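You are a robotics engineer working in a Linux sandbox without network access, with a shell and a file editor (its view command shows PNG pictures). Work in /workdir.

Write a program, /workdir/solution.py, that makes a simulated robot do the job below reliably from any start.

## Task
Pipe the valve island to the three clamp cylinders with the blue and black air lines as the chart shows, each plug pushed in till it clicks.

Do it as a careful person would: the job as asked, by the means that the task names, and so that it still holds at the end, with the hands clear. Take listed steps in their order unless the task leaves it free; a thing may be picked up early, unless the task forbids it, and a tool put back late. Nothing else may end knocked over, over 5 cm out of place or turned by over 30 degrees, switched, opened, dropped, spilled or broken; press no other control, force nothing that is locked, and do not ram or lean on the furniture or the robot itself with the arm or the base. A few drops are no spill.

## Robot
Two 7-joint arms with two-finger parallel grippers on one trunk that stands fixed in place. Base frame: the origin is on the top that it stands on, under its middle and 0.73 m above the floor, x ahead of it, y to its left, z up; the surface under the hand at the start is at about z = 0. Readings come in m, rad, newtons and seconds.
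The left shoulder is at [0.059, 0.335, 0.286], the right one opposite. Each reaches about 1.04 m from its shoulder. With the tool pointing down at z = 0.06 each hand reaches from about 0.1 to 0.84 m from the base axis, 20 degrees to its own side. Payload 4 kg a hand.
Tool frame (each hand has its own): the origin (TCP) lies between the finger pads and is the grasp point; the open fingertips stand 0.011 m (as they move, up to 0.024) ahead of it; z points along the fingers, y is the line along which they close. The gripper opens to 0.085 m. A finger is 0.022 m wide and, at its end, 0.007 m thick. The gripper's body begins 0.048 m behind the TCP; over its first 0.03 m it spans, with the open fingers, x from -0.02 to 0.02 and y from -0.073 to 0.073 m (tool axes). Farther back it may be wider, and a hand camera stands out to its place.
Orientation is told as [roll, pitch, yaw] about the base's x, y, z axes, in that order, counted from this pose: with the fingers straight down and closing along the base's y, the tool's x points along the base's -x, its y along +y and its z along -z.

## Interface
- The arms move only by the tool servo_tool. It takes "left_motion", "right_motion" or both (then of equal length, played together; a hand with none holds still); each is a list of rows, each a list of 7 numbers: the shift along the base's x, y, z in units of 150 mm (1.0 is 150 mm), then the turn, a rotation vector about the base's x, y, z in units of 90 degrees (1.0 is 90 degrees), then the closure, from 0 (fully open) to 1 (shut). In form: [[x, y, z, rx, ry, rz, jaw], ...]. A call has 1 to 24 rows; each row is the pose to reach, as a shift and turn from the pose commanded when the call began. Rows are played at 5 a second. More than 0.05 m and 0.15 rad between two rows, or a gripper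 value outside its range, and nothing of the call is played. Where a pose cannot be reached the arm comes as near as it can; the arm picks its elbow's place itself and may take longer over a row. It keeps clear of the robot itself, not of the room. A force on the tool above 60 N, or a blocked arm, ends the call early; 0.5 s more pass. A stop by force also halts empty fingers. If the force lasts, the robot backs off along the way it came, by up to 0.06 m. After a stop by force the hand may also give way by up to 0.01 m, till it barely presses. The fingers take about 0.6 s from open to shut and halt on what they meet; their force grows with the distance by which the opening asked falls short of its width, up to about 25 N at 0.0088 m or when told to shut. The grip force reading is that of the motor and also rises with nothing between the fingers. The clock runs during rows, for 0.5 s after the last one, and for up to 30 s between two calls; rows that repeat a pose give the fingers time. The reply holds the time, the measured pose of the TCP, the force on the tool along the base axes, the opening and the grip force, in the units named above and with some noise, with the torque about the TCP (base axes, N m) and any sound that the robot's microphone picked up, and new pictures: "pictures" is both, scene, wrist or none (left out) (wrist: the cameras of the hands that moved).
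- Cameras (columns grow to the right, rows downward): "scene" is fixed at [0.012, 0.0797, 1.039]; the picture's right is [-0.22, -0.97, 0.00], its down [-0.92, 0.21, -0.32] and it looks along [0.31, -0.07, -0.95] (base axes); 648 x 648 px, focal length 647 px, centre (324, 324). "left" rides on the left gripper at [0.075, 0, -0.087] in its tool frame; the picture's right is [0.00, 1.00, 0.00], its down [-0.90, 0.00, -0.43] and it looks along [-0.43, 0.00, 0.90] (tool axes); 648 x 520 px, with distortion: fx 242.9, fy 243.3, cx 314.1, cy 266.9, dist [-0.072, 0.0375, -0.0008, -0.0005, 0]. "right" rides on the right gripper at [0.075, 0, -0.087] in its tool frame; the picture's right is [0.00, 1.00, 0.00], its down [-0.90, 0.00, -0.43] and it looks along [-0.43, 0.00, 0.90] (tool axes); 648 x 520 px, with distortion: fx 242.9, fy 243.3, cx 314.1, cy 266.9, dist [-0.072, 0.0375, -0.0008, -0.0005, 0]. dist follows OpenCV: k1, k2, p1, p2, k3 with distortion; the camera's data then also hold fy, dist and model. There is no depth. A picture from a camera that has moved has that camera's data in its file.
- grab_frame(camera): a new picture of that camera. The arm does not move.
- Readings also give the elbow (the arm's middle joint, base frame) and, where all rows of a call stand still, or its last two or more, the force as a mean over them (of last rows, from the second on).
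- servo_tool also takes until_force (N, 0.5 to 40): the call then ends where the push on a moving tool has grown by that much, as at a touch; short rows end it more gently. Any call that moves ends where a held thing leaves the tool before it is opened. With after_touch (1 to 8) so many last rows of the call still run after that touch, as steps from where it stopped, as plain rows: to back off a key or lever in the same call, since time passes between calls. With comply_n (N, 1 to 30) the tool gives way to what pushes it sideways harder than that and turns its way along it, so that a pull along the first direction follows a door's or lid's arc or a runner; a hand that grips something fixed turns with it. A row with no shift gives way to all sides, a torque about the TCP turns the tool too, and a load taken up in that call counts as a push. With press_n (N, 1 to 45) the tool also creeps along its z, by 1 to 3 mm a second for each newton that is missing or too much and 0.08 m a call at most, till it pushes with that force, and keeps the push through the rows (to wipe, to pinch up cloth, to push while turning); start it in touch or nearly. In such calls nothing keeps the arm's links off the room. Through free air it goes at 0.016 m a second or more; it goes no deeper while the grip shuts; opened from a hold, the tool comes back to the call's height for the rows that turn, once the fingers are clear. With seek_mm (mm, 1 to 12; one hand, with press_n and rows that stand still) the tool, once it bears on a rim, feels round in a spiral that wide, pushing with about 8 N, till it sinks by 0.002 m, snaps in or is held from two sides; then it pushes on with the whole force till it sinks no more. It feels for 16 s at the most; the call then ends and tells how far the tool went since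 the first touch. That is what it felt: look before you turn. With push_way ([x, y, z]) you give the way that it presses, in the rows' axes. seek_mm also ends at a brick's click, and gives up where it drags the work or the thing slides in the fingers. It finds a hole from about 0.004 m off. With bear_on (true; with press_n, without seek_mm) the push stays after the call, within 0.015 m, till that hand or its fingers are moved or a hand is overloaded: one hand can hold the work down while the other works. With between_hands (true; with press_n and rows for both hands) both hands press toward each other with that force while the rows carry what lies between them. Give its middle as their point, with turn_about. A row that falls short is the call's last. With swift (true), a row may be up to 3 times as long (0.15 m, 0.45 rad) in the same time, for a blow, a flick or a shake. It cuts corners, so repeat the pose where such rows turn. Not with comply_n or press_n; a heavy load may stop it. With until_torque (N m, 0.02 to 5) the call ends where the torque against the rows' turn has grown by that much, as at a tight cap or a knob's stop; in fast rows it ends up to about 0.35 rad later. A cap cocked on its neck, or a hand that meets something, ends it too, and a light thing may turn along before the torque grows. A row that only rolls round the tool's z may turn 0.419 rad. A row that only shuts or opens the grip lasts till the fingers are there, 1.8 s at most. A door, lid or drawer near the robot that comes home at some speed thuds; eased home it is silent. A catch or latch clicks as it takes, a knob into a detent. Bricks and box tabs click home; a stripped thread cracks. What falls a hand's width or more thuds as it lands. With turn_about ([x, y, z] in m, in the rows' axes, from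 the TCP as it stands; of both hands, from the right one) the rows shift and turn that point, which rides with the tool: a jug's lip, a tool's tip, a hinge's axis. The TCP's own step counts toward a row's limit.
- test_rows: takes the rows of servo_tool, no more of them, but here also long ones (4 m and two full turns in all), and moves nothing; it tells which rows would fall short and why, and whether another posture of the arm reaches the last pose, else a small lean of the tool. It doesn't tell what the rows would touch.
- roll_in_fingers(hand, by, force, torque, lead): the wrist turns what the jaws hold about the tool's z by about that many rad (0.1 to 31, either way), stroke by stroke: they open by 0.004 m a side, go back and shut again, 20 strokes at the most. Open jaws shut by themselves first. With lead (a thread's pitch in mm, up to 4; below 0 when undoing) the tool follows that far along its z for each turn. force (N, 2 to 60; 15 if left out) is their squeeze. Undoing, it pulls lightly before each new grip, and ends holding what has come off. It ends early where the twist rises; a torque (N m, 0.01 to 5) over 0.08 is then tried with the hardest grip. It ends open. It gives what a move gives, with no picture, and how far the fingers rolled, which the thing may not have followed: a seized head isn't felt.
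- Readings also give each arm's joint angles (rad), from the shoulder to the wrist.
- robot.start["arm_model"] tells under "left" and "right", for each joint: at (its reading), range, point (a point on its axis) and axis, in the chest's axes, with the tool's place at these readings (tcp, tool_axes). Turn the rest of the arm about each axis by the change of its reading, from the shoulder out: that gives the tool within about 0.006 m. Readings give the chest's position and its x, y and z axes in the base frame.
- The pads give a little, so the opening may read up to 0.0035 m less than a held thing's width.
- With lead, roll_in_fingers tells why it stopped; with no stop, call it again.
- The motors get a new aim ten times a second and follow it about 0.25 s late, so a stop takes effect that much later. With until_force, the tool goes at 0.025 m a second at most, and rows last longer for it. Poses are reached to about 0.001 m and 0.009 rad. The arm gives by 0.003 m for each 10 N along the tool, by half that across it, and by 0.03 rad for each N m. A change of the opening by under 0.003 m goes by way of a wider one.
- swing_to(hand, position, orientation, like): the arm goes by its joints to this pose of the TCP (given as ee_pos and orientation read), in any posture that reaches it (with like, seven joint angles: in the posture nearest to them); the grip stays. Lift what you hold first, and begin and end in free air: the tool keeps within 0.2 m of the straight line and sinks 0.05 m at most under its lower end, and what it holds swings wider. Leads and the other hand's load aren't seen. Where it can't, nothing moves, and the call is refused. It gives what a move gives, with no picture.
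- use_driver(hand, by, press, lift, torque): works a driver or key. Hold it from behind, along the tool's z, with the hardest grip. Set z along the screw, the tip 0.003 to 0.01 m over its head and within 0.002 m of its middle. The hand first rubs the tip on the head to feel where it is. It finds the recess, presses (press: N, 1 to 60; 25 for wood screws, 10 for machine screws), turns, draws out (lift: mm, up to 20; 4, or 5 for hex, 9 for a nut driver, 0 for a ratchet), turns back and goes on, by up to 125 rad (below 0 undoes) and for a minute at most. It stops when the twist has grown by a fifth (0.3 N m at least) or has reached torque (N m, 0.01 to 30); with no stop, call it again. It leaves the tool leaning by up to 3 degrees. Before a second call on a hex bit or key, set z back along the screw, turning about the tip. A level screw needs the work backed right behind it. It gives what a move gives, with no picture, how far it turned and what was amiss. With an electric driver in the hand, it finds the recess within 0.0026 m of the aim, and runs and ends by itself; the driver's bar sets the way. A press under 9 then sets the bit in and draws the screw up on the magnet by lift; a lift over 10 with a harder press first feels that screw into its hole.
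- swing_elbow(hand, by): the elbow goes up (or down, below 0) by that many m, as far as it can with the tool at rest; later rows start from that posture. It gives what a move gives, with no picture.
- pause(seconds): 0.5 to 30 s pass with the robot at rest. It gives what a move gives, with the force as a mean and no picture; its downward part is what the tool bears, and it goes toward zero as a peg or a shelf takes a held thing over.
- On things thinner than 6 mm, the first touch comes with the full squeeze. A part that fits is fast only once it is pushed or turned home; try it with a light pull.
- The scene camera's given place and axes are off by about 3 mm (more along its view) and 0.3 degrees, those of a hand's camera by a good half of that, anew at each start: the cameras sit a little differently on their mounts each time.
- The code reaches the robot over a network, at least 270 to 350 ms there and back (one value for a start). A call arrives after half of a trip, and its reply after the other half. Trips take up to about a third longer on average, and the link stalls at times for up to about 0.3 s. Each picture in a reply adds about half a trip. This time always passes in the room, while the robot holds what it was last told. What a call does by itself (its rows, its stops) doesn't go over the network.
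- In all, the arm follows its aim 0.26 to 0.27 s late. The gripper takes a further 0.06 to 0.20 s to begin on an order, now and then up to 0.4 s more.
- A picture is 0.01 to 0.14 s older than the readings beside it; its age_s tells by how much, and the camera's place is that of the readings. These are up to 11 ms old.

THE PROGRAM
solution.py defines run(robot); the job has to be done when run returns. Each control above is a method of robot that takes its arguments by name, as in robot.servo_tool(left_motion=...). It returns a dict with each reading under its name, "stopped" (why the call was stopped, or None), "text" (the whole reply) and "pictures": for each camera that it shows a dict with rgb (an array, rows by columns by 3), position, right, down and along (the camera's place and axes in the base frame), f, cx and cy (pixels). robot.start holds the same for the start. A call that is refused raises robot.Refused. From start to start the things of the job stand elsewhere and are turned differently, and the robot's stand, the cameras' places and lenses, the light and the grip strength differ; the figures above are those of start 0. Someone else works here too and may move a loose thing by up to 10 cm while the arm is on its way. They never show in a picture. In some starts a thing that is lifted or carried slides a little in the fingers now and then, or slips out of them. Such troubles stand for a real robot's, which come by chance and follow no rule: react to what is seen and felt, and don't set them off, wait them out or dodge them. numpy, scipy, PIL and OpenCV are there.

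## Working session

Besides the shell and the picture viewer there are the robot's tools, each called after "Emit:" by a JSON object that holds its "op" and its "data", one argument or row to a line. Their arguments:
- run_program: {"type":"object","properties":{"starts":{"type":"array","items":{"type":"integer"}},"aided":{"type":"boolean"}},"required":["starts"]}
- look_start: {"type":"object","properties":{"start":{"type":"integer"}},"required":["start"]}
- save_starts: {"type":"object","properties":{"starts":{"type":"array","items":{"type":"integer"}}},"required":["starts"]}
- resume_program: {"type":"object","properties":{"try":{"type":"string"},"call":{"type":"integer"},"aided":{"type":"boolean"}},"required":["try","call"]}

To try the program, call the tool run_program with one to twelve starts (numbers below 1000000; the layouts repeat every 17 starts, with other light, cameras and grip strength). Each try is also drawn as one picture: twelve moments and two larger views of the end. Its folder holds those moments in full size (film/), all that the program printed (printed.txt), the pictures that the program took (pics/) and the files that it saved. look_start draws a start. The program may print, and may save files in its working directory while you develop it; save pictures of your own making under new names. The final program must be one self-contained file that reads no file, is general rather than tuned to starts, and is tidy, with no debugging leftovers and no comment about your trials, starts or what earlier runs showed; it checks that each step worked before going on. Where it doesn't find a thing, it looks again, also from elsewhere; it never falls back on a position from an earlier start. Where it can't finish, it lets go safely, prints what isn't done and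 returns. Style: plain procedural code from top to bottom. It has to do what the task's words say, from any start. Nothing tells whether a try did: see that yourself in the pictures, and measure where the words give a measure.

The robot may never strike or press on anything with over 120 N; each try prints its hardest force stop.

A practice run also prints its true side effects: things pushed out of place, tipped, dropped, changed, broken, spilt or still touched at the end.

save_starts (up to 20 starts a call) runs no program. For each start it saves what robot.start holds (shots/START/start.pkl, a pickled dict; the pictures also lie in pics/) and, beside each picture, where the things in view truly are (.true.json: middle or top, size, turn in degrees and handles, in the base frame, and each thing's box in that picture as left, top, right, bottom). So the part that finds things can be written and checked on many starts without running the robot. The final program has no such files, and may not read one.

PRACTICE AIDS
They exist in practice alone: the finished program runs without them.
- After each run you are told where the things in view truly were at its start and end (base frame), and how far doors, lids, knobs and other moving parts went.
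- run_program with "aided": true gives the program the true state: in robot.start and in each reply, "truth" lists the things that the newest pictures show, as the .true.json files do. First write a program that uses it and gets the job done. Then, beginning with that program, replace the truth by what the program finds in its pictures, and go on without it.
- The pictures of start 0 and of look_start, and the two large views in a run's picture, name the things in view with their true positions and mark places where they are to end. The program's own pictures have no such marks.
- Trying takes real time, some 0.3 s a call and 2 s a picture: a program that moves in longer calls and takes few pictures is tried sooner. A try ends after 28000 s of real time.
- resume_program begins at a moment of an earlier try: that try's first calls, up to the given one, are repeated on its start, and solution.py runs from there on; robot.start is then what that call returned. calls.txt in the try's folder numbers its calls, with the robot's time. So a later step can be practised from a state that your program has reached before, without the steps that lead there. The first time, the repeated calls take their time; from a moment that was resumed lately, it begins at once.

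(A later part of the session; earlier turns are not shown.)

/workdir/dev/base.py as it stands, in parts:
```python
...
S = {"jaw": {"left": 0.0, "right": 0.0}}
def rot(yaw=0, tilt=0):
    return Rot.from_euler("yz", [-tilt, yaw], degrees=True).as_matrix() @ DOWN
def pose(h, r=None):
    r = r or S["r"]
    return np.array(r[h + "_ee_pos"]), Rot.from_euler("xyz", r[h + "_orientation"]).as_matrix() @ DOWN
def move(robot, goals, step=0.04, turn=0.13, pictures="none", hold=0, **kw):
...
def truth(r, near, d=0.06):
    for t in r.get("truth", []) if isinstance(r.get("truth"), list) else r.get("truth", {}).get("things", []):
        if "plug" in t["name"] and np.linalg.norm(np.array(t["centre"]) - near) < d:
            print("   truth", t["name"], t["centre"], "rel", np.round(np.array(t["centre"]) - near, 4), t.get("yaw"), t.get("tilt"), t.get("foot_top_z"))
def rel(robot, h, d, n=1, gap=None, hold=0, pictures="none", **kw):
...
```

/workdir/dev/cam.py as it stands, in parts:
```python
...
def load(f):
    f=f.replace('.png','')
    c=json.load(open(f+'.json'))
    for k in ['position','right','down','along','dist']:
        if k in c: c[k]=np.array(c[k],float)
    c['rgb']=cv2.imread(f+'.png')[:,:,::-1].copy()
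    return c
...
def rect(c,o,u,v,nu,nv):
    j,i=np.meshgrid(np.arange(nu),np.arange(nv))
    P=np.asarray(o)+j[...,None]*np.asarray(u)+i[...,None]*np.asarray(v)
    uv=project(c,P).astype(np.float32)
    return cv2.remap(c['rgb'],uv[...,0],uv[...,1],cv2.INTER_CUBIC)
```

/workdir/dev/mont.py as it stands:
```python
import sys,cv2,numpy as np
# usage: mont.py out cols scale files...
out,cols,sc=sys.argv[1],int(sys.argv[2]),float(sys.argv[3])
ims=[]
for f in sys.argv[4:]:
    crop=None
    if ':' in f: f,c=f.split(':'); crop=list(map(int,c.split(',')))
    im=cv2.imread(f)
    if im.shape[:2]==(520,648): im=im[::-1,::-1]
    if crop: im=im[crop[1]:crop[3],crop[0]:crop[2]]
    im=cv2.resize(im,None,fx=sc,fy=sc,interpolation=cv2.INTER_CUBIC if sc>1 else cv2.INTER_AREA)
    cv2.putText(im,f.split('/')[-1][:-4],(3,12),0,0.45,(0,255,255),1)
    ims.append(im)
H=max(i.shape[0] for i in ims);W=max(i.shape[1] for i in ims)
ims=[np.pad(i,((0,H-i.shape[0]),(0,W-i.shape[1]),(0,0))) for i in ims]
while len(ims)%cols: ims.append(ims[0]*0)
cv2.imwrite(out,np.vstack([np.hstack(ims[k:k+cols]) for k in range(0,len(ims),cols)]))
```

Emit:
{"op": "run_program", "data": {
  "starts": [0],
  "aided": true
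}}

```text
start 0: the program ran to its end; ended at 33 s after 15 calls; force stops 0; side effects: al blue line a is still touched; picture: runs/003_start0/film.png
truly, at the start (base frame, m): blue air line middle [0.194, -0.091, 0.003]; blue air plug middle [0.232, 0.176, 0.007], turned -8.0 degrees; blue air plug middle [0.155, -0.358, 0.007], turned 172.0 degrees; black air line middle [0.389, 0.07, 0.003]; black air plug middle [0.321, 0.33, 0.007], turned 12.0 degrees; black air plug middle [0.438, -0.193, 0.007], turned -180.0 degrees; black air line middle [0.278, -0.044, 0.003]; black air plug middle [0.293, 0.226, 0.007], turned 2.0 degrees; black air plug middle [0.267, -0.313, 0.007], turned 177.0 degrees; blue air line middle [0.384, 0.067, 0.003]; blue air plug middle [0.392, 0.33, 0.007], turned 16.0 degrees; blue air plug middle [0.326, -0.194, 0.007], turned 164.0 degrees; black air line middle [0.303, 0.013, 0.003]; black air plug middle [0.229, 0.272, 0.007], turned 11.0 degrees; black air plug middle [0.369, -0.248, 0.007], turned -164.0 degrees; blue air line middle [0.403, -0.074, 0.004]
truly, at the end (base frame, m): blue air line middle [0.275, -0.009, 0.011]; blue air plug middle [0.448, 0.168, 0.04], turned -90.0 degrees; blue air plug middle [0.172, -0.255, 0.007], turned 163.0 degrees; black air line middle [0.389, 0.07, 0.003]; black air plug middle [0.321, 0.33, 0.007], turned 12.0 degrees; black air plug middle [0.438, -0.193, 0.007], turned -180.0 degrees; black air line middle [0.278, -0.044, 0.003]; black air plug middle [0.293, 0.226, 0.007], turned 1.0 degrees; black air plug middle [0.267, -0.313, 0.007], turned 177.0 degrees; blue air line middle [0.383, 0.067, 0.003]; blue air plug middle [0.392, 0.33, 0.007],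 turned 16.0 degrees; blue air plug middle [0.325, -0.194, 0.007], turned 166.0 degrees; black air line middle [0.299, 0.015, 0.003]; black air plug middle [0.228, 0.275, 0.007], turned 10.0 degrees; black air plug middle [0.368, -0.246, 0.007], turned -167.0 degrees; blue air line middle [0.403, -0.074, 0.004]
0.0481, 0.0361] [0.0, 0.005, 1.429] F [-0.6, -0.5, 0.3] T [0.02, 0.0, 0.0] gap 0.0146 0.1 {'left_mean force': [-0.28, 0.29, 0.11], 'right_mean force': [-0.34, -0.26, 0.03]}
rel [0, 0, -0.02] {'until_force': 3} clock 13.8 stopped in row 8 (left hand): the force on the tool changed by as much as was asked; the commanded pose now lies on the row's line, as far along as the tool got [0.2401, 0.0491, 0.0244] [0.0, 0.005, 1.429] F [-0.6, -0.7, -0.2] T [0.0, 0.01, 0.0] gap 0.0146 0.1 {'stopped in row 8 (left hand)': "the force on the tool changed by as much as was asked; the commanded pose now lies on the row's line, as far along as the tool got"}
   TEXT ["stopped in row 8 (left hand): the force on the tool changed by as much as was asked; the commanded pose now lies on the row's line, as far along as the tool got"]
rel [0, 0, 0] {} clock 15.2 None [0.2401, 0.0491, 0.0244] [0.0, 0.005, 1.429] F [0.0, -0.7, 0.5] T [0.04, -0.02, 0.02] gap 0.0146 0.0 {'left_mean force': [0.13, -0.06, 0.31], 'right_mean force': [0.46, -0.14, 0.2]}
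rel [0, 0, 0.03] {} clock 16.3 None [0.2401, 0.0501, 0.0551] [-0.002, 0.005, 1.429] F [0.6, 0.4, 0.8] T [-0.03, 0.03, 0.02] gap 0.0355 0.0 {}
move 4 rows real 2.3 clock 18.2 None ('left', [0.2309, 0.1712, 0.0501], [0.007, -0.002, 1.429], [-0.2, 0.3, 0.1], 0.0355)
move 1 rows real 3.3 clock 22.2 None ('left', [0.2318, 0.1691, 0.0267], [-0.004, 0.0, 1.438], [0.4, -0.4, 1.3], 0.0355)
rel [0, 0, 0] {} clock 24.4 None [0.2328, 0.1684, 0.0275] [-0.009, 0.0, 1.437] F [2.3, -0.5, 5.2] T [-0.01, -0.12, -0.04] gap 0.0156 24.8 {'left_mean force': [2.15, -0.39, 5.14], 'right_mean force': [-0.05, 0.04, -0.13]}
   truth blue air plug [0.234, 0.176, 0.007] rel [ 0.0012  0.0076 -0.0205] -7.0 90 [0.0, 0.015]
rel [0, 0, 0.06] {} clock 26.0 None [0.2306, 0.1676, 0.0854] [-0.003, 0.0, 1.436] F [0.2, 0.5, -0.7] T [0.01, 0.0, -0.02] gap 0.0156 24.5 {}
   truth blue air plug [0.232, 0.175, 0.065] rel [ 0.0014  0.0074 -0.0204] -7.0 90 [0.058, 0.073]
move 12 rows real 6.1 clock 29.8 None ('left', [0.3798, 0.169, 0.09], [-0.002, 0.005, 0.0], [-0.5, -1.2, 0.2], 0.0156)
   truth blue air plug [0.388, 0.169, 0.07] rel [ 0.0082  0.     -0.02  ] -89.0 90 [0.062, 0.077]
move 4 rows real 5.5 clock 32.0 None ('left', [0.4405, 0.1676, 0.0595], [0.001, -0.004, 0.0], [0.5, -0.7, 0.4], 0.0156) ('right', [0.4215, -0.0003, 0.0704], [0.002, -0.525, 1.309], [0.2, 0.0, -0.3], 0.0854)
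   truth blue air plug [0.448, 0.168, 0.039] rel [ 0.0075  0.0004 -0.0205] -89.0 90 [0.032, 0.047]
```

```bash
cd /workdir; cut -c1-260 runs/003_start0/printed.txt | head -14; ls runs/003_start0/pics | grep png | tr '\n' ' '; cat runs/003_start0/calls.txt | tr '\n' ';'
```

```text
move 12 rows real 1.6 clock 3.3 None ('left', [0.2997, 0.1112, 0.0588], [-0.002, -0.004, 1.431], [-0.6, -0.6, 0.4], 0.0356) ('right', [0.3602, -0.1204, 0.0992], [0.0, -0.524, 1.049], [-0.7, 0.2, -0.2], 0.0854)
move 3 rows real 0.7 clock 4.8 None ('left', [0.2409, 0.0479, 0.0362], [-0.002, 0.004, 1.429], [0.1, -1.0, -0.3], 0.0356)
rel [0, 0, 0] {} clock 6.3 None [0.2412, 0.0483, 0.0364] [0.0, 0.005, 1.429] F [1.3, 1.1, 0.5] T [0.0, 0.02, -0.04] gap 0.0356 0.1 {'left_mean force': [-0.16, -0.11, 0.04], 'right_mean force': [-0.12, 0.06, 0.14]}
rel [0, 0, -0.02] {'until_force': 3} clock 8.4 stopped in row 7 (left hand): the force on the tool changed by as much as was asked; the commanded pose now lies on the row's line, as far along as the tool got [0.24, 0.0491, 0.0267] [0.0, 0.005, 1.429] F [-0.3, 
   TEXT ["stopped in row 7 (left hand): the force on the tool changed by as much as was asked; the commanded pose now lies on the row's line, as far along as the tool got"]
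rel [0, 0, 0] {} clock 9.9 None [0.24, 0.0491, 0.0267] [0.0, 0.005, 1.429] F [0.3, -0.2, 0.3] T [0.01, 0.02, -0.01] gap 0.0356 0.3 {'left_mean force': [0.0, 0.05, 0.77], 'right_mean force': [0.01, 0.09, 0.04]}
rel [0, 0, 0.01] {} clock 11.3 None [0.2405, 0.0481, 0.0361] [0.0, 0.005, 1.429] F [-0.6, -0.5, 0.3] T [0.02, 0.0, 0.0] gap 0.0146 0.1 {'left_mean force': [-0.28, 0.29, 0.11], 'right_mean force': [-0.34, -0.26, 0.03]}
rel [0, 0, -0.02] {'until_force': 3} clock 13.8 stopped in row 8 (left hand): the force on the tool changed by as much as was asked; the commanded pose now lies on the row's line, as far along as the tool got [0.2401, 0.0491, 0.0244] [0.0, 0.005, 1.429] F [-0.
   TEXT ["stopped in row 8 (left hand): the force on the tool changed by as much as was asked; the commanded pose now lies on the row's line, as far along as the tool got"]
rel [0, 0, 0] {} clock 15.2 None [0.2401, 0.0491, 0.0244] [0.0, 0.005, 1.429] F [0.0, -0.7, 0.5] T [0.04, -0.02, 0.02] gap 0.0146 0.0 {'left_mean force': [0.13, -0.06, 0.31], 'right_mean force': [0.46, -0.14, 0.2]}
rel [0, 0, 0.03] {} clock 16.3 None [0.2401, 0.0501, 0.0551] [-0.002, 0.005, 1.429] F [0.6, 0.4, 0.8] T [-0.03, 0.03, 0.02] gap 0.0355 0.0 {}
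move 4 rows real 2.3 clock 18.2 None ('left', [0.2309, 0.1712, 0.0501], [0.007, -0.002, 1.429], [-0.2, 0.3, 0.1], 0.0355)
move 1 rows real 3.3 clock 22.2 None ('left', [0.2318, 0.1691, 0.0267], [-0.004, 0.0, 1.438], [0.4, -0.4, 1.3], 0.0355)
rel [0, 0, 0] {} clock 24.4 None [0.2328, 0.1684, 0.0275] [-0.009, 0.0, 1.437] F [2.3, -0.5, 5.2] T [-0.01, -0.12, -0.04] gap 0.0156 24.8 {'left_mean force': [2.15, -0.39, 5.14], 'right_mean force': [-0.05, 0.04, -0.13]}
000_left.png 000_right.png 000_scene.png 013_left.png 014_left.png 016_left.png 017_left.png 017_scene.png 018_left.png 018_scene.png 019_left.png 019_right.png 019_scene.png 1 3.3 s servo_tool;2 4.8 s servo_tool;3 6.3 s servo_tool;4 8.4 s servo_tool;5 9.9 s servo_tool;6 11.3 s servo_tool;7 13.8 s servo_tool;8 15.2 s servo_tool;9 16.3 s servo_tool;10 18.2 s servo_tool;11 22.2 s servo_tool;12 24.4 s servo_tool;13 26.0 s servo_tool;14 29.8 s servo_tool;15 32.0 s servo_tool;
```

```bash
cd /workdir; P=runs/003_start0/pics; python3 dev/mont.py v/a.png 4 3 $P/014_left.png:254,130,414,330 $P/016_left.png:254,130,414,330 $P/018_left.png:254,130,414,330 $P/019_left.png:254,130,414,330;  python3 dev/mont.py v/b.png 2 1.2 $P/019_right.png $P/019_scene.png:0,50,648,520
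```

```text
(no output)
```

View /workdir/v/a.png

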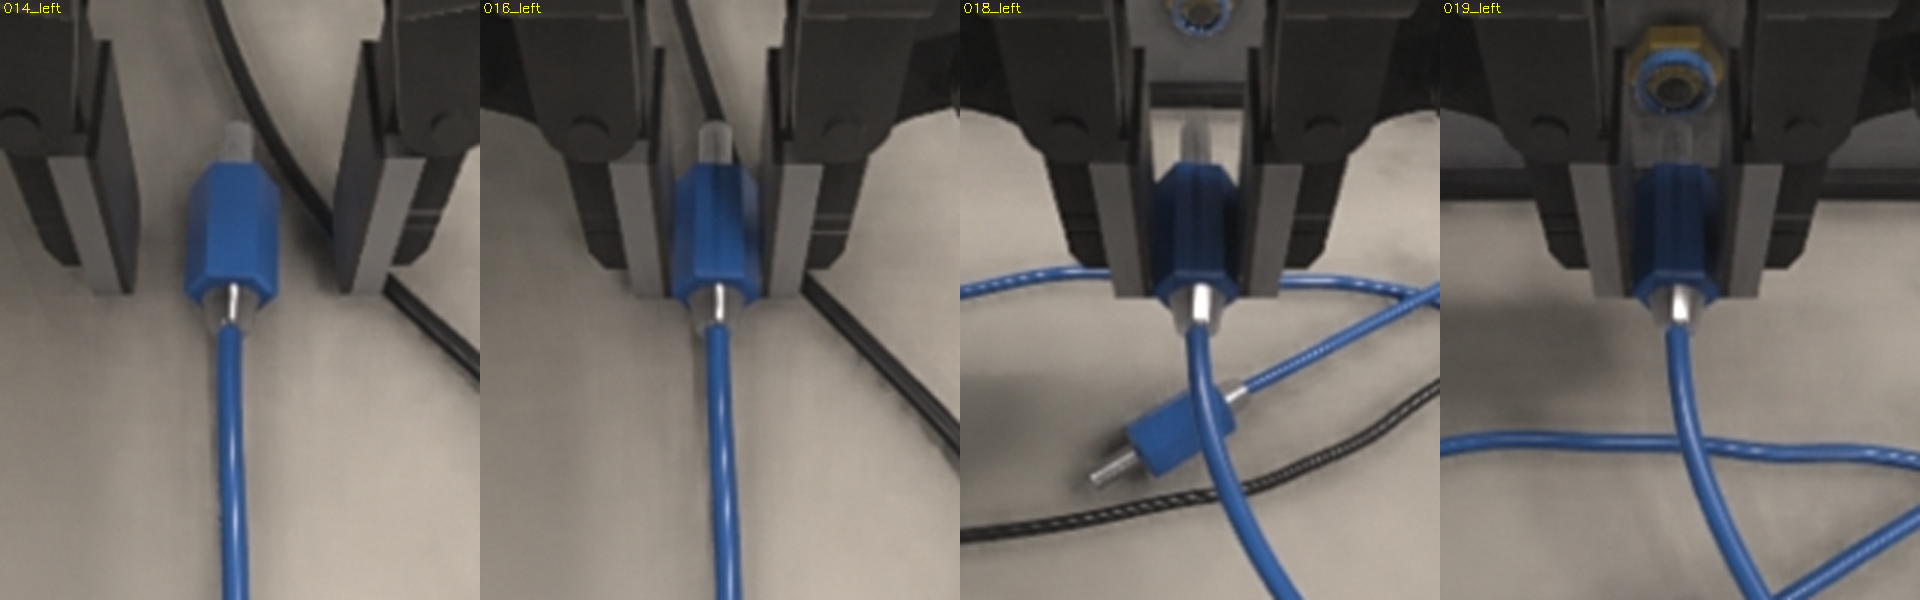

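View /workdir/v/b.png

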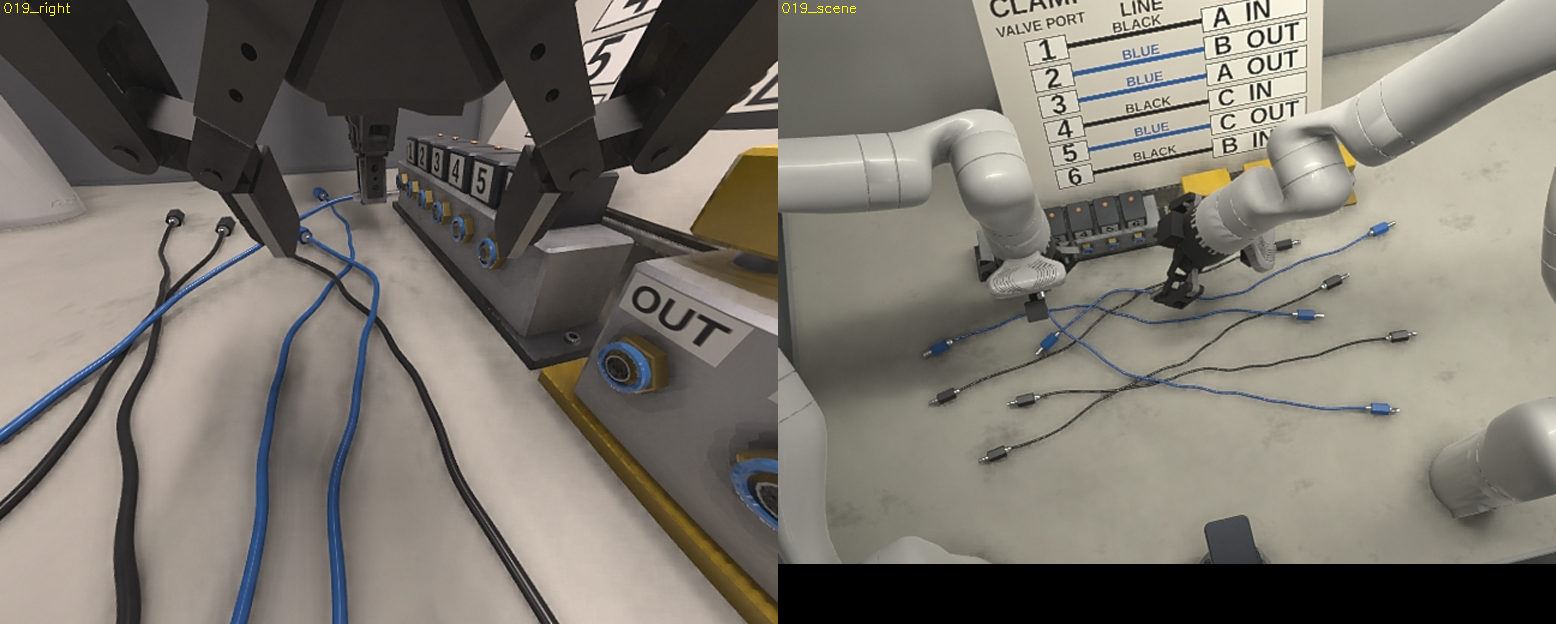

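```bash
cd /workdir; cat dev/base.py > solution.py; cat >> solution.py <<'EOF'
def run(robot):
    S["r"] = robot.start
    h="left"; S["jaw"][h]=1.0
    rel(robot,h,[0.008,0,0.0025],n=2,hold=2,pictures="wrist")
    for i in range(22):
        r=rel(robot,h,[0.0015,0,0],hold=2,pictures="wrist" if i%3==2 else "none")
        if r["left_ft_force"][0]<-30: break
    print(r["text"])
    rel(robot,h,[0,0,0],hold=2,pictures="both")
    for i in range(8):
        r=rel(robot,h,[-0.0015,0,0],hold=2,pictures="wrist" if i%3==2 else "none")
        if r["left_ft_force"][0]>8: break
    robot.grab_frame(camera="right")
EOF
```

```text
(no output)
```

Emit:
{"op": "resume_program", "data": {
  "try": "runs/003_start0",
  "call": 15,
  "aided": true
}}

```text
start 0: the program ran to its end; ended at 79 s after 31 calls; force stops 0; side effects: al blue line a is still touched; picture: runs/004_start0/film.png
truly, at the start (base frame, m): blue air line middle [0.194, -0.091, 0.003]; blue air plug middle [0.232, 0.176, 0.007], turned -8.0 degrees; blue air plug middle [0.155, -0.358, 0.007], turned 172.0 degrees; black air line middle [0.389, 0.07, 0.003]; black air plug middle [0.321, 0.33, 0.007], turned 12.0 degrees; black air plug middle [0.438, -0.193, 0.007], turned -180.0 degrees; black air line middle [0.278, -0.044, 0.003]; black air plug middle [0.293, 0.226, 0.007], turned 2.0 degrees; black air plug middle [0.267, -0.313, 0.007], turned 177.0 degrees; blue air line middle [0.384, 0.067, 0.003]; blue air plug middle [0.392, 0.33, 0.007], turned 16.0 degrees; blue air plug middle [0.326, -0.194, 0.007], turned 164.0 degrees; black air line middle [0.303, 0.013, 0.003]; black air plug middle [0.229, 0.272, 0.007], turned 11.0 degrees; black air plug middle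 [0.369, -0.248, 0.007], turned -164.0 degrees; blue air line middle [0.403, -0.074, 0.004]
truly, at the end (base frame, m): blue air line middle [0.288, -0.002, 0.011]; blue air plug middle [0.47, 0.168, 0.042], turned -90.0 degrees; blue air plug middle [0.176, -0.244, 0.007], turned 161.0 degrees; black air line middle [0.389, 0.07, 0.003]; black air plug middle [0.321, 0.33, 0.007], turned 12.0 degrees; black air plug middle [0.438, -0.193, 0.007], turned -180.0 degrees; black air line middle [0.278, -0.044, 0.003]; black air plug middle [0.293, 0.226, 0.007], turned 1.0 degrees; black air plug middle [0.267, -0.313, 0.007], turned 177.0 degrees; blue air line middle [0.383, 0.067, 0.003]; blue air plug middle [0.392, 0.33, 0.007], turned 16.0 degrees; blue air plug middle [0.325, -0.194, 0.007], turned 166.0 degrees; black air line middle [0.299, 0.015, 0.003]; black air plug middle [0.228, 0.275, 0.007], turned 10.0 degrees; black air plug middle [0.368, -0.246, 0.007], turned -167.0 degrees; blue air line middle [0.403, -0.074, 0.004]
4, -0.3392, 0.5882]
left joints allow a turn about the tool's z of: [1.396, -6.283]
chest position: [-0.0001, -0.0001, 0.2858]
chest axes: [[1.0, 0.0, 0.0001], [0.0, 1.0, 0.0], [-0.0001, 0.0, 1.0]]
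rel [0, 0, 0] {} clock 65.8 None [0.4644, 0.1676, 0.0615] [0.011, 0.03, -0.002] F [-29.9, 7.4, 8.8] T [0.11, 0.43, 0.19] gap 0.016 24.6 {'left_mean force': [-30.3, 6.47, 8.45], 'right_mean force': [-0.06, -0.18, 0.07]}
   truth blue air plug [0.47, 0.168, 0.042] rel [ 0.0056  0.0004 -0.0195] -90.0 90 [0.034, 0.05]
rel [-0.0015, 0, 0] {} clock 67.6 None [0.4643, 0.1676, 0.0615] [0.011, 0.028, -0.002] F [-25.9, 5.4, 7.7] T [0.14, 0.45, 0.13] gap 0.016 25.1 {'left_mean force': [-26.1, 5.14, 7.34], 'right_mean force': [0.16, 0.28, -0.04]}
rel [-0.0015, 0, 0] {} clock 69.0 None [0.4643, 0.1676, 0.0615] [0.009, 0.028, -0.002] F [-23.7, 4.0, 5.2] T [0.11, 0.41, 0.1] gap 0.016 24.8 {'left_mean force': [-23.4, 4.46, 4.95], 'right_mean force': [0.03, -0.24, 0.09]}
rel [-0.0015, 0, 0] {} clock 70.5 None [0.4643, 0.1677, 0.0614] [0.009, 0.024, -0.002] F [-22.2, 4.4, 6.4] T [0.1, 0.42, 0.1] gap 0.016 25.0 {'left_mean force': [-21.99, 3.85, 6.24], 'right_mean force': [-0.15, 0.05, 0.14]}
   truth blue air plug [0.47, 0.168, 0.042] rel [ 0.0057  0.0003 -0.0194] -90.0 91 [0.034, 0.05]
rel [-0.0015, 0, 0] {} clock 72.1 None [0.4642, 0.1677, 0.0613] [0.009, 0.021, -0.002] F [-18.0, 3.9, 5.4] T [0.08, 0.37, 0.07] gap 0.016 25.0 {'left_mean force': [-18.15, 4.3, 5.08], 'right_mean force': [-0.18, -0.28, -0.05]}
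rel [-0.0015, 0, 0] {} clock 73.5 None [0.4642, 0.1677, 0.0613] [0.007, 0.019, -0.002] F [-15.2, 3.1, 2.0] T [0.09, 0.32, 0.06] gap 0.016 24.9 {'left_mean force': [-15.12, 3.47, 2.26], 'right_mean force': [0.25, -0.09, -0.26]}
rel [-0.0015, 0, 0] {} clock 75.0 None [0.4641, 0.1677, 0.0612] [0.007, 0.016, 0.0] F [-13.0, 3.6, 1.6] T [0.05, 0.3, 0.06] gap 0.016 24.6 {'left_mean force': [-12.2, 3.73, 1.26], 'right_mean force': [0.02, 0.09, -0.11]}
   truth blue air plug [0.47, 0.168, 0.042] rel [ 0.0059  0.0003 -0.0192] -90.0 91 [0.034, 0.05]
rel [-0.0015, 0, 0] {} clock 76.7 None [0.464, 0.1677, 0.0612] [0.007, 0.012, 0.0] F [-9.6, 4.0, 1.1] T [0.06, 0.29, 0.05] gap 0.016 24.9 {'left_mean force': [-10.18, 3.09, 1.09], 'right_mean force': [-0.3, 0.05, 0.2]}
rel [-0.0015, 0, 0] {} clock 78.2 None [0.4639, 0.1677, 0.0611] [0.005, 0.007, 0.002] F [-6.1, 1.9, -0.1] T [0.05, 0.23, 0.06] gap 0.016 25.0 {'left_mean force': [-6.31, 2.49, -0.15], 'right_mean force': [0.03, 0.13, -0.04]}
```

```bash
cd /workdir; grep -v -E "^(left|right|chest|clock)" runs/004_start0/printed.txt | sed -e "s/, 'right_mean force': \[[^]]*\]//; s/F \[[^]]*\]//; s/{} clock//" | cut -c1-220 | head -34;  ls runs/004_start0/pics | grep png | tr '\n' ' '
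```

```text
rel [0.008, 0, 0.0025]  34.1 None [0.4489, 0.1669, 0.0623] [0.002, -0.004, 0.0]  T [-0.02, 0.04, 0.03] gap 0.016 24.5 {'left_mean force': [0.24, -0.19, -0.18]}
   truth blue air plug [0.457, 0.167, 0.042] rel [ 0.0081  0.0001 -0.0203] -90.0 90 [0.034, 0.05]
rel [0.0015, 0, 0]  35.8 None [0.4499, 0.1672, 0.0621] [0.004, -0.002, 0.002]  T [0.05, 0.03, 0.03] gap 0.016 24.5 {'left_mean force': [-2.0, 0.72, 0.1]}
rel [0.0015, 0, 0]  37.2 None [0.4512, 0.1675, 0.0621] [0.005, -0.002, 0.002]  T [0.04, 0.03, 0.06] gap 0.016 24.7 {'left_mean force': [-1.88, 2.01, 0.67]}
rel [0.0015, 0, 0]  38.7 None [0.4522, 0.1676, 0.0622] [0.003, 0.0, 0.002]  T [0.02, 0.01, 0.09] gap 0.016 24.6 {'left_mean force': [-3.0, 1.66, 0.93]}
   truth blue air plug [0.46, 0.168, 0.042] rel [ 0.0078  0.0004 -0.0202] -90.0 90 [0.034, 0.05]
rel [0.0015, 0, 0]  40.3 None [0.4539, 0.1677, 0.0621] [0.005, -0.002, 0.002]  T [0.02, 0.01, 0.06] gap 0.016 24.9 {'left_mean force': [-3.26, 1.89, 0.64]}
rel [0.0015, 0, 0]  41.8 None [0.4548, 0.1678, 0.0619] [0.003, -0.002, 0.002]  T [0.05, 0.03, 0.02] gap 0.016 25.0 {'left_mean force': [-2.71, 1.82, 0.92]}
rel [0.0015, 0, 0]  43.4 None [0.4558, 0.1678, 0.0622] [0.005, 0.002, 0.002]  T [0.04, 0.08, 0.08] gap 0.016 25.3 {'left_mean force': [-5.35, 1.82, 1.5]}
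   truth blue air plug [0.464, 0.168, 0.042] rel [ 0.0082  0.0002 -0.0202] -90.0 90 [0.034, 0.05]
rel [0.0015, 0, 0]  45.0 None [0.4568, 0.1678, 0.0621] [0.005, 0.004, 0.002]  T [0.05, 0.12, 0.08] gap 0.016 24.8 {'left_mean force': [-7.36, 2.57, 2.29]}
rel [0.0015, 0, 0]  46.5 None [0.4571, 0.1678, 0.0621] [0.005, 0.005, 0.002]  T [0.08, 0.09, 0.1] gap 0.016 24.5 {'left_mean force': [-9.27, 2.84, 2.47]}
rel [0.0015, 0, 0]  47.9 None [0.4577, 0.1677, 0.0624] [0.007, 0.007, 0.002]  T [0.06, 0.14, 0.07] gap 0.016 24.9 {'left_mean force': [-10.01, 3.31, 2.8]}
   truth blue air plug [0.465, 0.168, 0.042] rel [ 0.0073  0.0003 -0.0204] -90.0 90 [0.034, 0.05]
rel [0.0015, 0, 0]  49.5 None [0.4584, 0.1676, 0.0623] [0.007, 0.008, 0.0]  T [0.09, 0.18, 0.1] gap 0.016 25.2 {'left_mean force': [-12.03, 3.74, 3.17]}
rel [0.0015, 0, 0]  50.9 None [0.4612, 0.1678, 0.0621] [0.007, 0.005, 0.002]  T [0.08, 0.13, 0.07] gap 0.016 24.7 {'left_mean force': [-9.19, 3.55, 2.39], 'heard': 'snap'}
   TEXT ['heard: snap']
rel [0.0015, 0, 0]  52.3 None [0.4623, 0.1678, 0.0622] [0.007, 0.005, 0.0]  T [0.07, 0.12, 0.09] gap 0.016 24.5 {'left_mean force': [-10.02, 3.43, 4.53]}
   truth blue air plug [0.47, 0.168, 0.042] rel [ 0.0077  0.0002 -0.0202] -90.0 90 [0.034, 0.05]
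rel [0.0015, 0, 0]  53.9 None [0.4624, 0.1678, 0.0623] [0.007, 0.009, 0.0]  T [0.05, 0.15, 0.08] gap 0.016 25.2 {'left_mean force': [-12.52, 3.75, 3.37]}
rel [0.0015, 0, 0]  55.4 None [0.4625, 0.1679, 0.0623] [0.007, 0.011, -0.002]  T [0.08, 0.14, 0.07] gap 0.016 24.7 {'left_mean force': [-15.23, 2.82, 4.36]}
rel [0.0015, 0, 0]  56.8 None [0.4625, 0.1679, 0.0623] [0.007, 0.012, -0.002]  T [0.04, 0.17, 0.06] gap 0.016 25.2 {'left_mean force': [-17.58, 3.41, 4.85]}
   truth blue air plug [0.47, 0.168, 0.042] rel [ 0.0075  0.0001 -0.0203] -90.0 90 [0.034, 0.05]
rel [0.0015, 0, 0]  58.4 None [0.4628, 0.1678, 0.0622] [0.009, 0.018, -0.002]  T [0.11, 0.28, 0.1] gap 0.016 25.2 {'left_mean force': [-20.78, 4.82, 7.87]}
rel [0.0015, 0, 0]  59.9 None [0.4627, 0.1677, 0.0622] [0.009, 0.021, -0.003]  T [0.08, 0.32, 0.09] gap 0.016 24.8 {'left_mean force': [-22.95, 3.79, 6.18]}
rel [0.0015, 0, 0]  61.3 None [0.4635, 0.1678, 0.0616] [0.009, 0.028, -0.004]  T [0.09, 0.42, 0.11] gap 0.016 24.1 {'left_mean force': [-24.52, 5.07, 6.73]}
   truth blue air plug [0.47, 0.168, 0.042] rel [ 0.0065  0.0002 -0.0196] -90.0 90 [0.034, 0.05]
rel [0.0015, 0, 0]  63.0 None [0.4643, 0.1677, 0.0615] [0.009, 0.028, -0.002]  T [0.09, 0.41, 0.14] gap 0.016 24.7 {'left_mean force': [-26.5, 5.87, 6.97]}
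rel [0.0015, 0, 0]  64.4 None [0.4644, 0.1676, 0.0615] [0.011, 0.03, -0.004]  T [0.08, 0.41, 0.19] gap 0.016 25.2 {'left_mean force': [-30.29, 6.89, 8.31]}
rel [0, 0, 0]  65.8 None [0.4644, 0.1676, 0.0615] [0.011, 0.03, -0.002]  T [0.11, 0.43, 0.19] gap 0.016 24.6 {'left_mean force': [-30.3, 6.47, 8.45]}
   truth blue air plug [0.47, 0.168, 0.042] rel [ 0.0056  0.0004 -0.0195] -90.0 90 [0.034, 0.05]
rel [-0.0015, 0, 0]  67.6 None [0.4643, 0.1676, 0.0615] [0.011, 0.028, -0.002]  T [0.14, 0.45, 0.13] gap 0.016 25.1 {'left_mean force': [-26.1, 5.14, 7.34]}
rel [-0.0015, 0, 0]  69.0 None [0.4643, 0.1676, 0.0615] [0.009, 0.028, -0.002]  T [0.11, 0.41, 0.1] gap 0.016 24.8 {'left_mean force': [-23.4, 4.46, 4.95]}
rel [-0.0015, 0, 0]  70.5 None [0.4643, 0.1677, 0.0614] [0.009, 0.024, -0.002]  T [0.1, 0.42, 0.1] gap 0.016 25.0 {'left_mean force': [-21.99, 3.85, 6.24]}
021_left.png 021_right.png 021_scene.png 022_left.png 026_left.png 029_left.png 033_left.png 037_left.png 041_left.png 044_left.png 048_left.png 048_scene.png 051_left.png 055_left.png 059_right.png 
```

```bash
cd /workdir; cat dev/base.py > solution.py; cat >> solution.py <<'EOF'
def run(robot):
    import io, contextlib
    S["r"] = robot.start
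    h="left"; S["jaw"][h]=1.0
    def go(p):
        with contextlib.redirect_stdout(io.StringIO()):
            for k in range(2): move(robot,{h:(p,rot(0,0),None)},hold=1)
    for dy,dz in [(0,0),(1.5,0),(2.5,0),(3.5,0),(-1.5,0),(-2.5,0),(-3.5,0),(0,1.5),(0,2.5),(0,3.5),(0,-1.5),(0,-2.5),(0,-3.5)]:
        go([0.445,0.1678+dy/1000,0.0622+dz/1000])
        p0=pose(h)[0]
        with contextlib.redirect_stdout(io.StringIO()):
            r=rel(robot,h,[0.012,0,0],n=8,hold=2)
        print(dy,dz,"from",np.round((p0-[0.445,0.1678,0.0622])*1000,1),"to",np.round((pose(h)[0]-[0.445,0.1678,0.0622])*1000,1),r["left_mean force"],r["left_orientation"],r.get("heard"))
        with contextlib.redirect_stdout(io.StringIO()):
            r=rel(robot,h,[-0.012,0,0],n=3)
    r=robot.grab_frame(camera="left"); truth(r,pose(h)[0]); print(r.keys())
    go([0.445,0.1678,0.0622])
    r=rel(robot,h,[0.030,0,0],n=15,until_force=18)
    r=rel(robot,h,[0,0,0],hold=2,pictures="wrist")
    for i in range(8):
        r=rel(robot,h,[-0.003,0,0],hold=2)
    r=rel(robot,h,[0,0,0],hold=2,pictures="wrist")
EOF
```

```text
(no output)
```

Emit:
{"op": "resume_program", "data": {
  "try": "runs/003_start0",
  "call": 15,
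  "aided": true
}}

```text
start 0: the program ran to its end; ended at 143 s after 66 calls; force stops 0; side effects: al blue line a is still touched; picture: runs/005_start0/film.png
truly, at the start (base frame, m): blue air line middle [0.194, -0.091, 0.003]; blue air plug middle [0.232, 0.176, 0.007], turned -8.0 degrees; blue air plug middle [0.155, -0.358, 0.007], turned 172.0 degrees; black air line middle [0.389, 0.07, 0.003]; black air plug middle [0.321, 0.33, 0.007], turned 12.0 degrees; black air plug middle [0.438, -0.193, 0.007], turned -180.0 degrees; black air line middle [0.278, -0.044, 0.003]; black air plug middle [0.293, 0.226, 0.007], turned 2.0 degrees; black air plug middle [0.267, -0.313, 0.007], turned 177.0 degrees; blue air line middle [0.384, 0.067, 0.003]; blue air plug middle [0.392, 0.33, 0.007], turned 16.0 degrees; blue air plug middle [0.326, -0.194, 0.007], turned 164.0 degrees; black air line middle [0.303, 0.013, 0.003]; black air plug middle [0.229, 0.272, 0.007], turned 11.0 degrees; black air plug middle [0.369, -0.248, 0.007], turned -164.0 degrees; blue air line middle [0.403, -0.074, 0.004]
truly, at the end (base frame, m): blue air line middle [0.273, 0.004, 0.011]; blue air plug middle [0.446, 0.168, 0.042], turned -90.0 degrees; blue air plug middle [0.176, -0.242, 0.007], turned 161.0 degrees; black air line middle [0.389, 0.07, 0.003]; black air plug middle [0.321, 0.33, 0.007], turned 12.0 degrees; black air plug middle [0.438, -0.193, 0.007], turned -180.0 degrees; black air line middle [0.278, -0.044, 0.003]; black air plug middle [0.293, 0.226, 0.007], turned 0.0 degrees; black air plug middle [0.267, -0.313, 0.007], turned 177.0 degrees; blue air line middle [0.383, 0.067, 0.003]; blue air plug middle [0.392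, 0.33, 0.007], turned 16.0 degrees; blue air plug middle [0.325, -0.194, 0.007], turned 166.0 degrees; black air line middle [0.299, 0.015, 0.003]; black air plug middle [0.228, 0.275, 0.007], turned 11.0 degrees; black air plug middle [0.368, -0.246, 0.007], turned -167.0 degrees; blue air line middle [0.403, -0.074, 0.004]
 row's line, as far along as the tool got"]
rel [0, 0, 0] {} clock 129.6 None [0.4622, 0.1679, 0.0618] [0.005, 0.0, 0.0] F [-1.0, -0.4, -0.9] T [-0.02, 0.05, -0.01] gap 0.016 24.4 {'left_mean force': [-0.45, 0.27, -0.37], 'right_mean force': [0.15, 0.13, 0.04]}
   truth blue air plug [0.47, 0.168, 0.042] rel [ 0.0078  0.0001 -0.0198] -90.0 91 [0.034, 0.05]
rel [-0.003, 0, 0] {} clock 131.2 None [0.462, 0.1679, 0.0616] [0.005, -0.007, 0.002] F [5.7, -0.8, -2.2] T [0.03, -0.05, 0.0] gap 0.016 24.7 {'left_mean force': [5.5, 0.19, -1.87], 'right_mean force': [-0.22, 0.29, -0.03]}
rel [-0.003, 0, 0] {} clock 132.6 None [0.4602, 0.1676, 0.0617] [0.005, -0.01, 0.005] F [9.1, 0.4, -2.0] T [0.02, -0.12, 0.01] gap 0.016 24.0 {'left_mean force': [8.81, 0.75, -2.4], 'right_mean force': [0.1, 0.34, 0.31]}
rel [-0.003, 0, 0] {} clock 134.1 None [0.4542, 0.1677, 0.0616] [0.007, -0.005, 0.003] F [4.0, 0.4, -0.4] T [0.02, -0.04, 0.0] gap 0.016 24.6 {'left_mean force': [3.88, 0.66, -0.44], 'right_mean force': [-0.2, 0.15, -0.05]}
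rel [-0.003, 0, 0] {} clock 135.6 None [0.4499, 0.1676, 0.0615] [0.005, -0.002, 0.0] F [0.4, -0.2, 0.1] T [0.0, 0.01, 0.02] gap 0.016 25.1 {'left_mean force': [-0.23, 0.23, 0.19], 'right_mean force': [-0.08, -0.15, -0.24], 'heard': 'pop'}
   TEXT ['heard: pop']
rel [-0.003, 0, 0] {} clock 137.0 None [0.4467, 0.1674, 0.0615] [0.005, -0.002, 0.0] F [-0.5, 0.4, 0.0] T [-0.01, -0.01, 0.03] gap 0.016 25.5 {'left_mean force': [-0.27, -0.12, -0.21], 'right_mean force': [-0.01, -0.02, 0.44]}
rel [-0.003, 0, 0] {} clock 138.5 None [0.4437, 0.1668, 0.0613] [0.005, -0.002, 0.0] F [-0.4, -0.3, 0.0] T [-0.01, 0.03, 0.02] gap 0.016 25.1 {'left_mean force': [0.01, -0.08, -0.33], 'right_mean force': [-0.34, 0.12, -0.09]}
rel [-0.003, 0, 0] {} clock 139.9 None [0.4401, 0.1678, 0.0613] [0.005, -0.002, 0.0] F [0.0, 1.0, 1.0] T [-0.01, -0.01, 0.0] gap 0.016 24.5 {'left_mean force': [-0.1, 0.31, -0.38], 'right_mean force': [-0.06, 0.11, -0.04]}
rel [-0.003, 0, 0] {} clock 141.5 None [0.4383, 0.1682, 0.062] [0.005, -0.002, 0.0] F [-0.2, -0.7, 0.3] T [0.01, 0.01, -0.03] gap 0.016 24.7 {'left_mean force': [0.0, 0.05, -0.09], 'right_mean force': [0.11, -0.3, 0.05]}
rel [0, 0, 0] {} clock 142.9 None [0.4382, 0.1682, 0.0619] [0.005, -0.002, 0.0] F [0.6, 0.9, 0.3] T [0.0, 0.0, -0.01] gap 0.016 25.2 {'left_mean force': [-0.02, 0.08, -0.25], 'right_mean force': [0.14, 0.51, -0.1]}
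   truth blue air plug [0.446, 0.168, 0.042] rel [ 0.0078 -0.0002 -0.0199] -90.0 91 [0.034, 0.05]
```

```bash
cd /workdir; sed -e "s/, 'right_mean force': \[[^]]*\]//; s/{} clock//" runs/005_start0/printed.txt | cut -c1-250 | head -20
```

```text
0 0 from [ 0.3 -1.2 -0.1] to [10.7 -0.1  0.3] [-4.52, 2.97, 1.84] [0.0, 0.011, 0.002] None
1.5 0 from [ 0.2  1.1 -0.3] to [10.1  0.4  0.1] [-2.92, -2.0, 0.36] [-0.009, 0.002, -0.003] None
2.5 0 from [-0.5  2.9  0.7] to [3.6 3.1 0.2] [-16.06, 0.88, 3.39] [-0.003, 0.018, -0.005] None
3.5 0 from [0.4 3.7 0.4] to [3.8 2.7 0.1] [-15.34, 1.16, 3.06] [0.0, 0.019, -0.011] None
-1.5 0 from [ 0.7 -0.7  0.2] to [10.7 -0.2  0.1] [-4.01, 2.91, -1.07] [0.004, 0.007, 0.005] None
-2.5 0 from [ 0.1 -2.5 -0.1] to [ 3.8 -2.2  0. ] [-16.24, 2.09, 4.36] [0.005, 0.022, -0.007] None
-3.5 0 from [ 0.1 -3.8  0. ] to [ 3.7 -3.4  0.2] [-13.89, 0.95, 3.0] [0.002, 0.019, 0.0] None
0 1.5 from [0.4 0.6 2. ] to [10.7  0.4  0.2] [-4.23, -0.55, -3.87] [0.0, 0.014, -0.005] None
0 2.5 from [0.8 0.7 2.3] to [10.4  0.3  0. ] [-2.92, -1.2, -4.74] [-0.002, 0.01, 0.002] None
0 3.5 from [-0.2 -0.9  3.8] to [ 3.7 -1.1  3.6] [-15.17, 0.58, 1.87] [0.009, 0.017, -0.004] None
0 -1.5 from [ 0.5  0.  -0.9] to [10.7  0.3 -0.3] [-10.37, 0.28, 4.91] [-0.002, 0.003, -0.007] None
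0 -2.5 from [-0.1  0.  -2.9] to [ 5.2  0.1 -0.8] [-14.83, 1.42, 6.98] [0.0, 0.016, -0.002] None
0 -3.5 from [-0.1  0.1 -3.6] to [ 3.6  0.  -5.3] [-14.2, 0.41, 2.87] [-0.002, 0.014, -0.002] None
   truth blue air plug [0.452, 0.168, 0.038] rel [ 0.0083  0.0005 -0.0207] -90.0 91 [0.031, 0.046]
dict_keys(['stopped', 'text', 'taken', 'truth', 'pictures'])
rel [0.03, 0, 0] {'until_force': 18} clock 128.2 stopped in row 14 (left hand): the force on the tool changed by as much as was asked; the commanded pose now lies on the row's line, as far along as the tool got [0.4623, 0.1679, 0.0619] [0.007, 0.007,
   TEXT ['heard: snap', "stopped in row 14 (left hand): the force on the tool changed by as much as was asked; the commanded pose now lies on the row's line, as far along as the tool got"]
rel [0, 0, 0]  129.6 None [0.4622, 0.1679, 0.0618] [0.005, 0.0, 0.0] F [-1.0, -0.4, -0.9] T [-0.02, 0.05, -0.01] gap 0.016 24.4 {'left_mean force': [-0.45, 0.27, -0.37]}
   truth blue air plug [0.47, 0.168, 0.042] rel [ 0.0078  0.0001 -0.0198] -90.0 91 [0.034, 0.05]
rel [-0.003, 0, 0]  131.2 None [0.462, 0.1679, 0.0616] [0.005, -0.007, 0.002] F [5.7, -0.8, -2.2] T [0.03, -0.05, 0.0] gap 0.016 24.7 {'left_mean force': [5.5, 0.19, -1.87]}
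```

```bash
cd /workdir; cat > /tmp/t.py <<'EOF'
import sys; sys.path.insert(0,'dev')
from cam import *
P='runs/002_start0/pics/'
out=[]
for f,z in [('000_right',0.1),('001_right',0.1),('000_left',0.085),('001_left',0.085),('001_right',0.006)]:
    c=load(P+f)
    im=rect(c,[0.58,0.28,z],[0,-0.0004,0],[-0.0004,0,0],1550,300)
    for y in np.arange(0.28,-0.34,-0.02): 
        u=int(round((0.28-y)/0.0004)); cv2.line(im,(u,290),(u,300),(255,0,0)); cv2.putText(im,'%d'%round(y*1000),(u-10,285),0,0.35,(255,0,0))
    for x in np.arange(0.58,0.46,-0.02):
        v=int(round((0.58-x)/0.0004)); im[v,::4]=(255,0,0); cv2.putText(im,'%d'%round(x*1000),(12,v+12),0,0.35,(255,0,0))
    out.append(im)
cv2.imwrite('v/a.png',np.vstack(out)[:,:,::-1])
EOF
python3 /tmp/t.py
```

```text
(no output)
```

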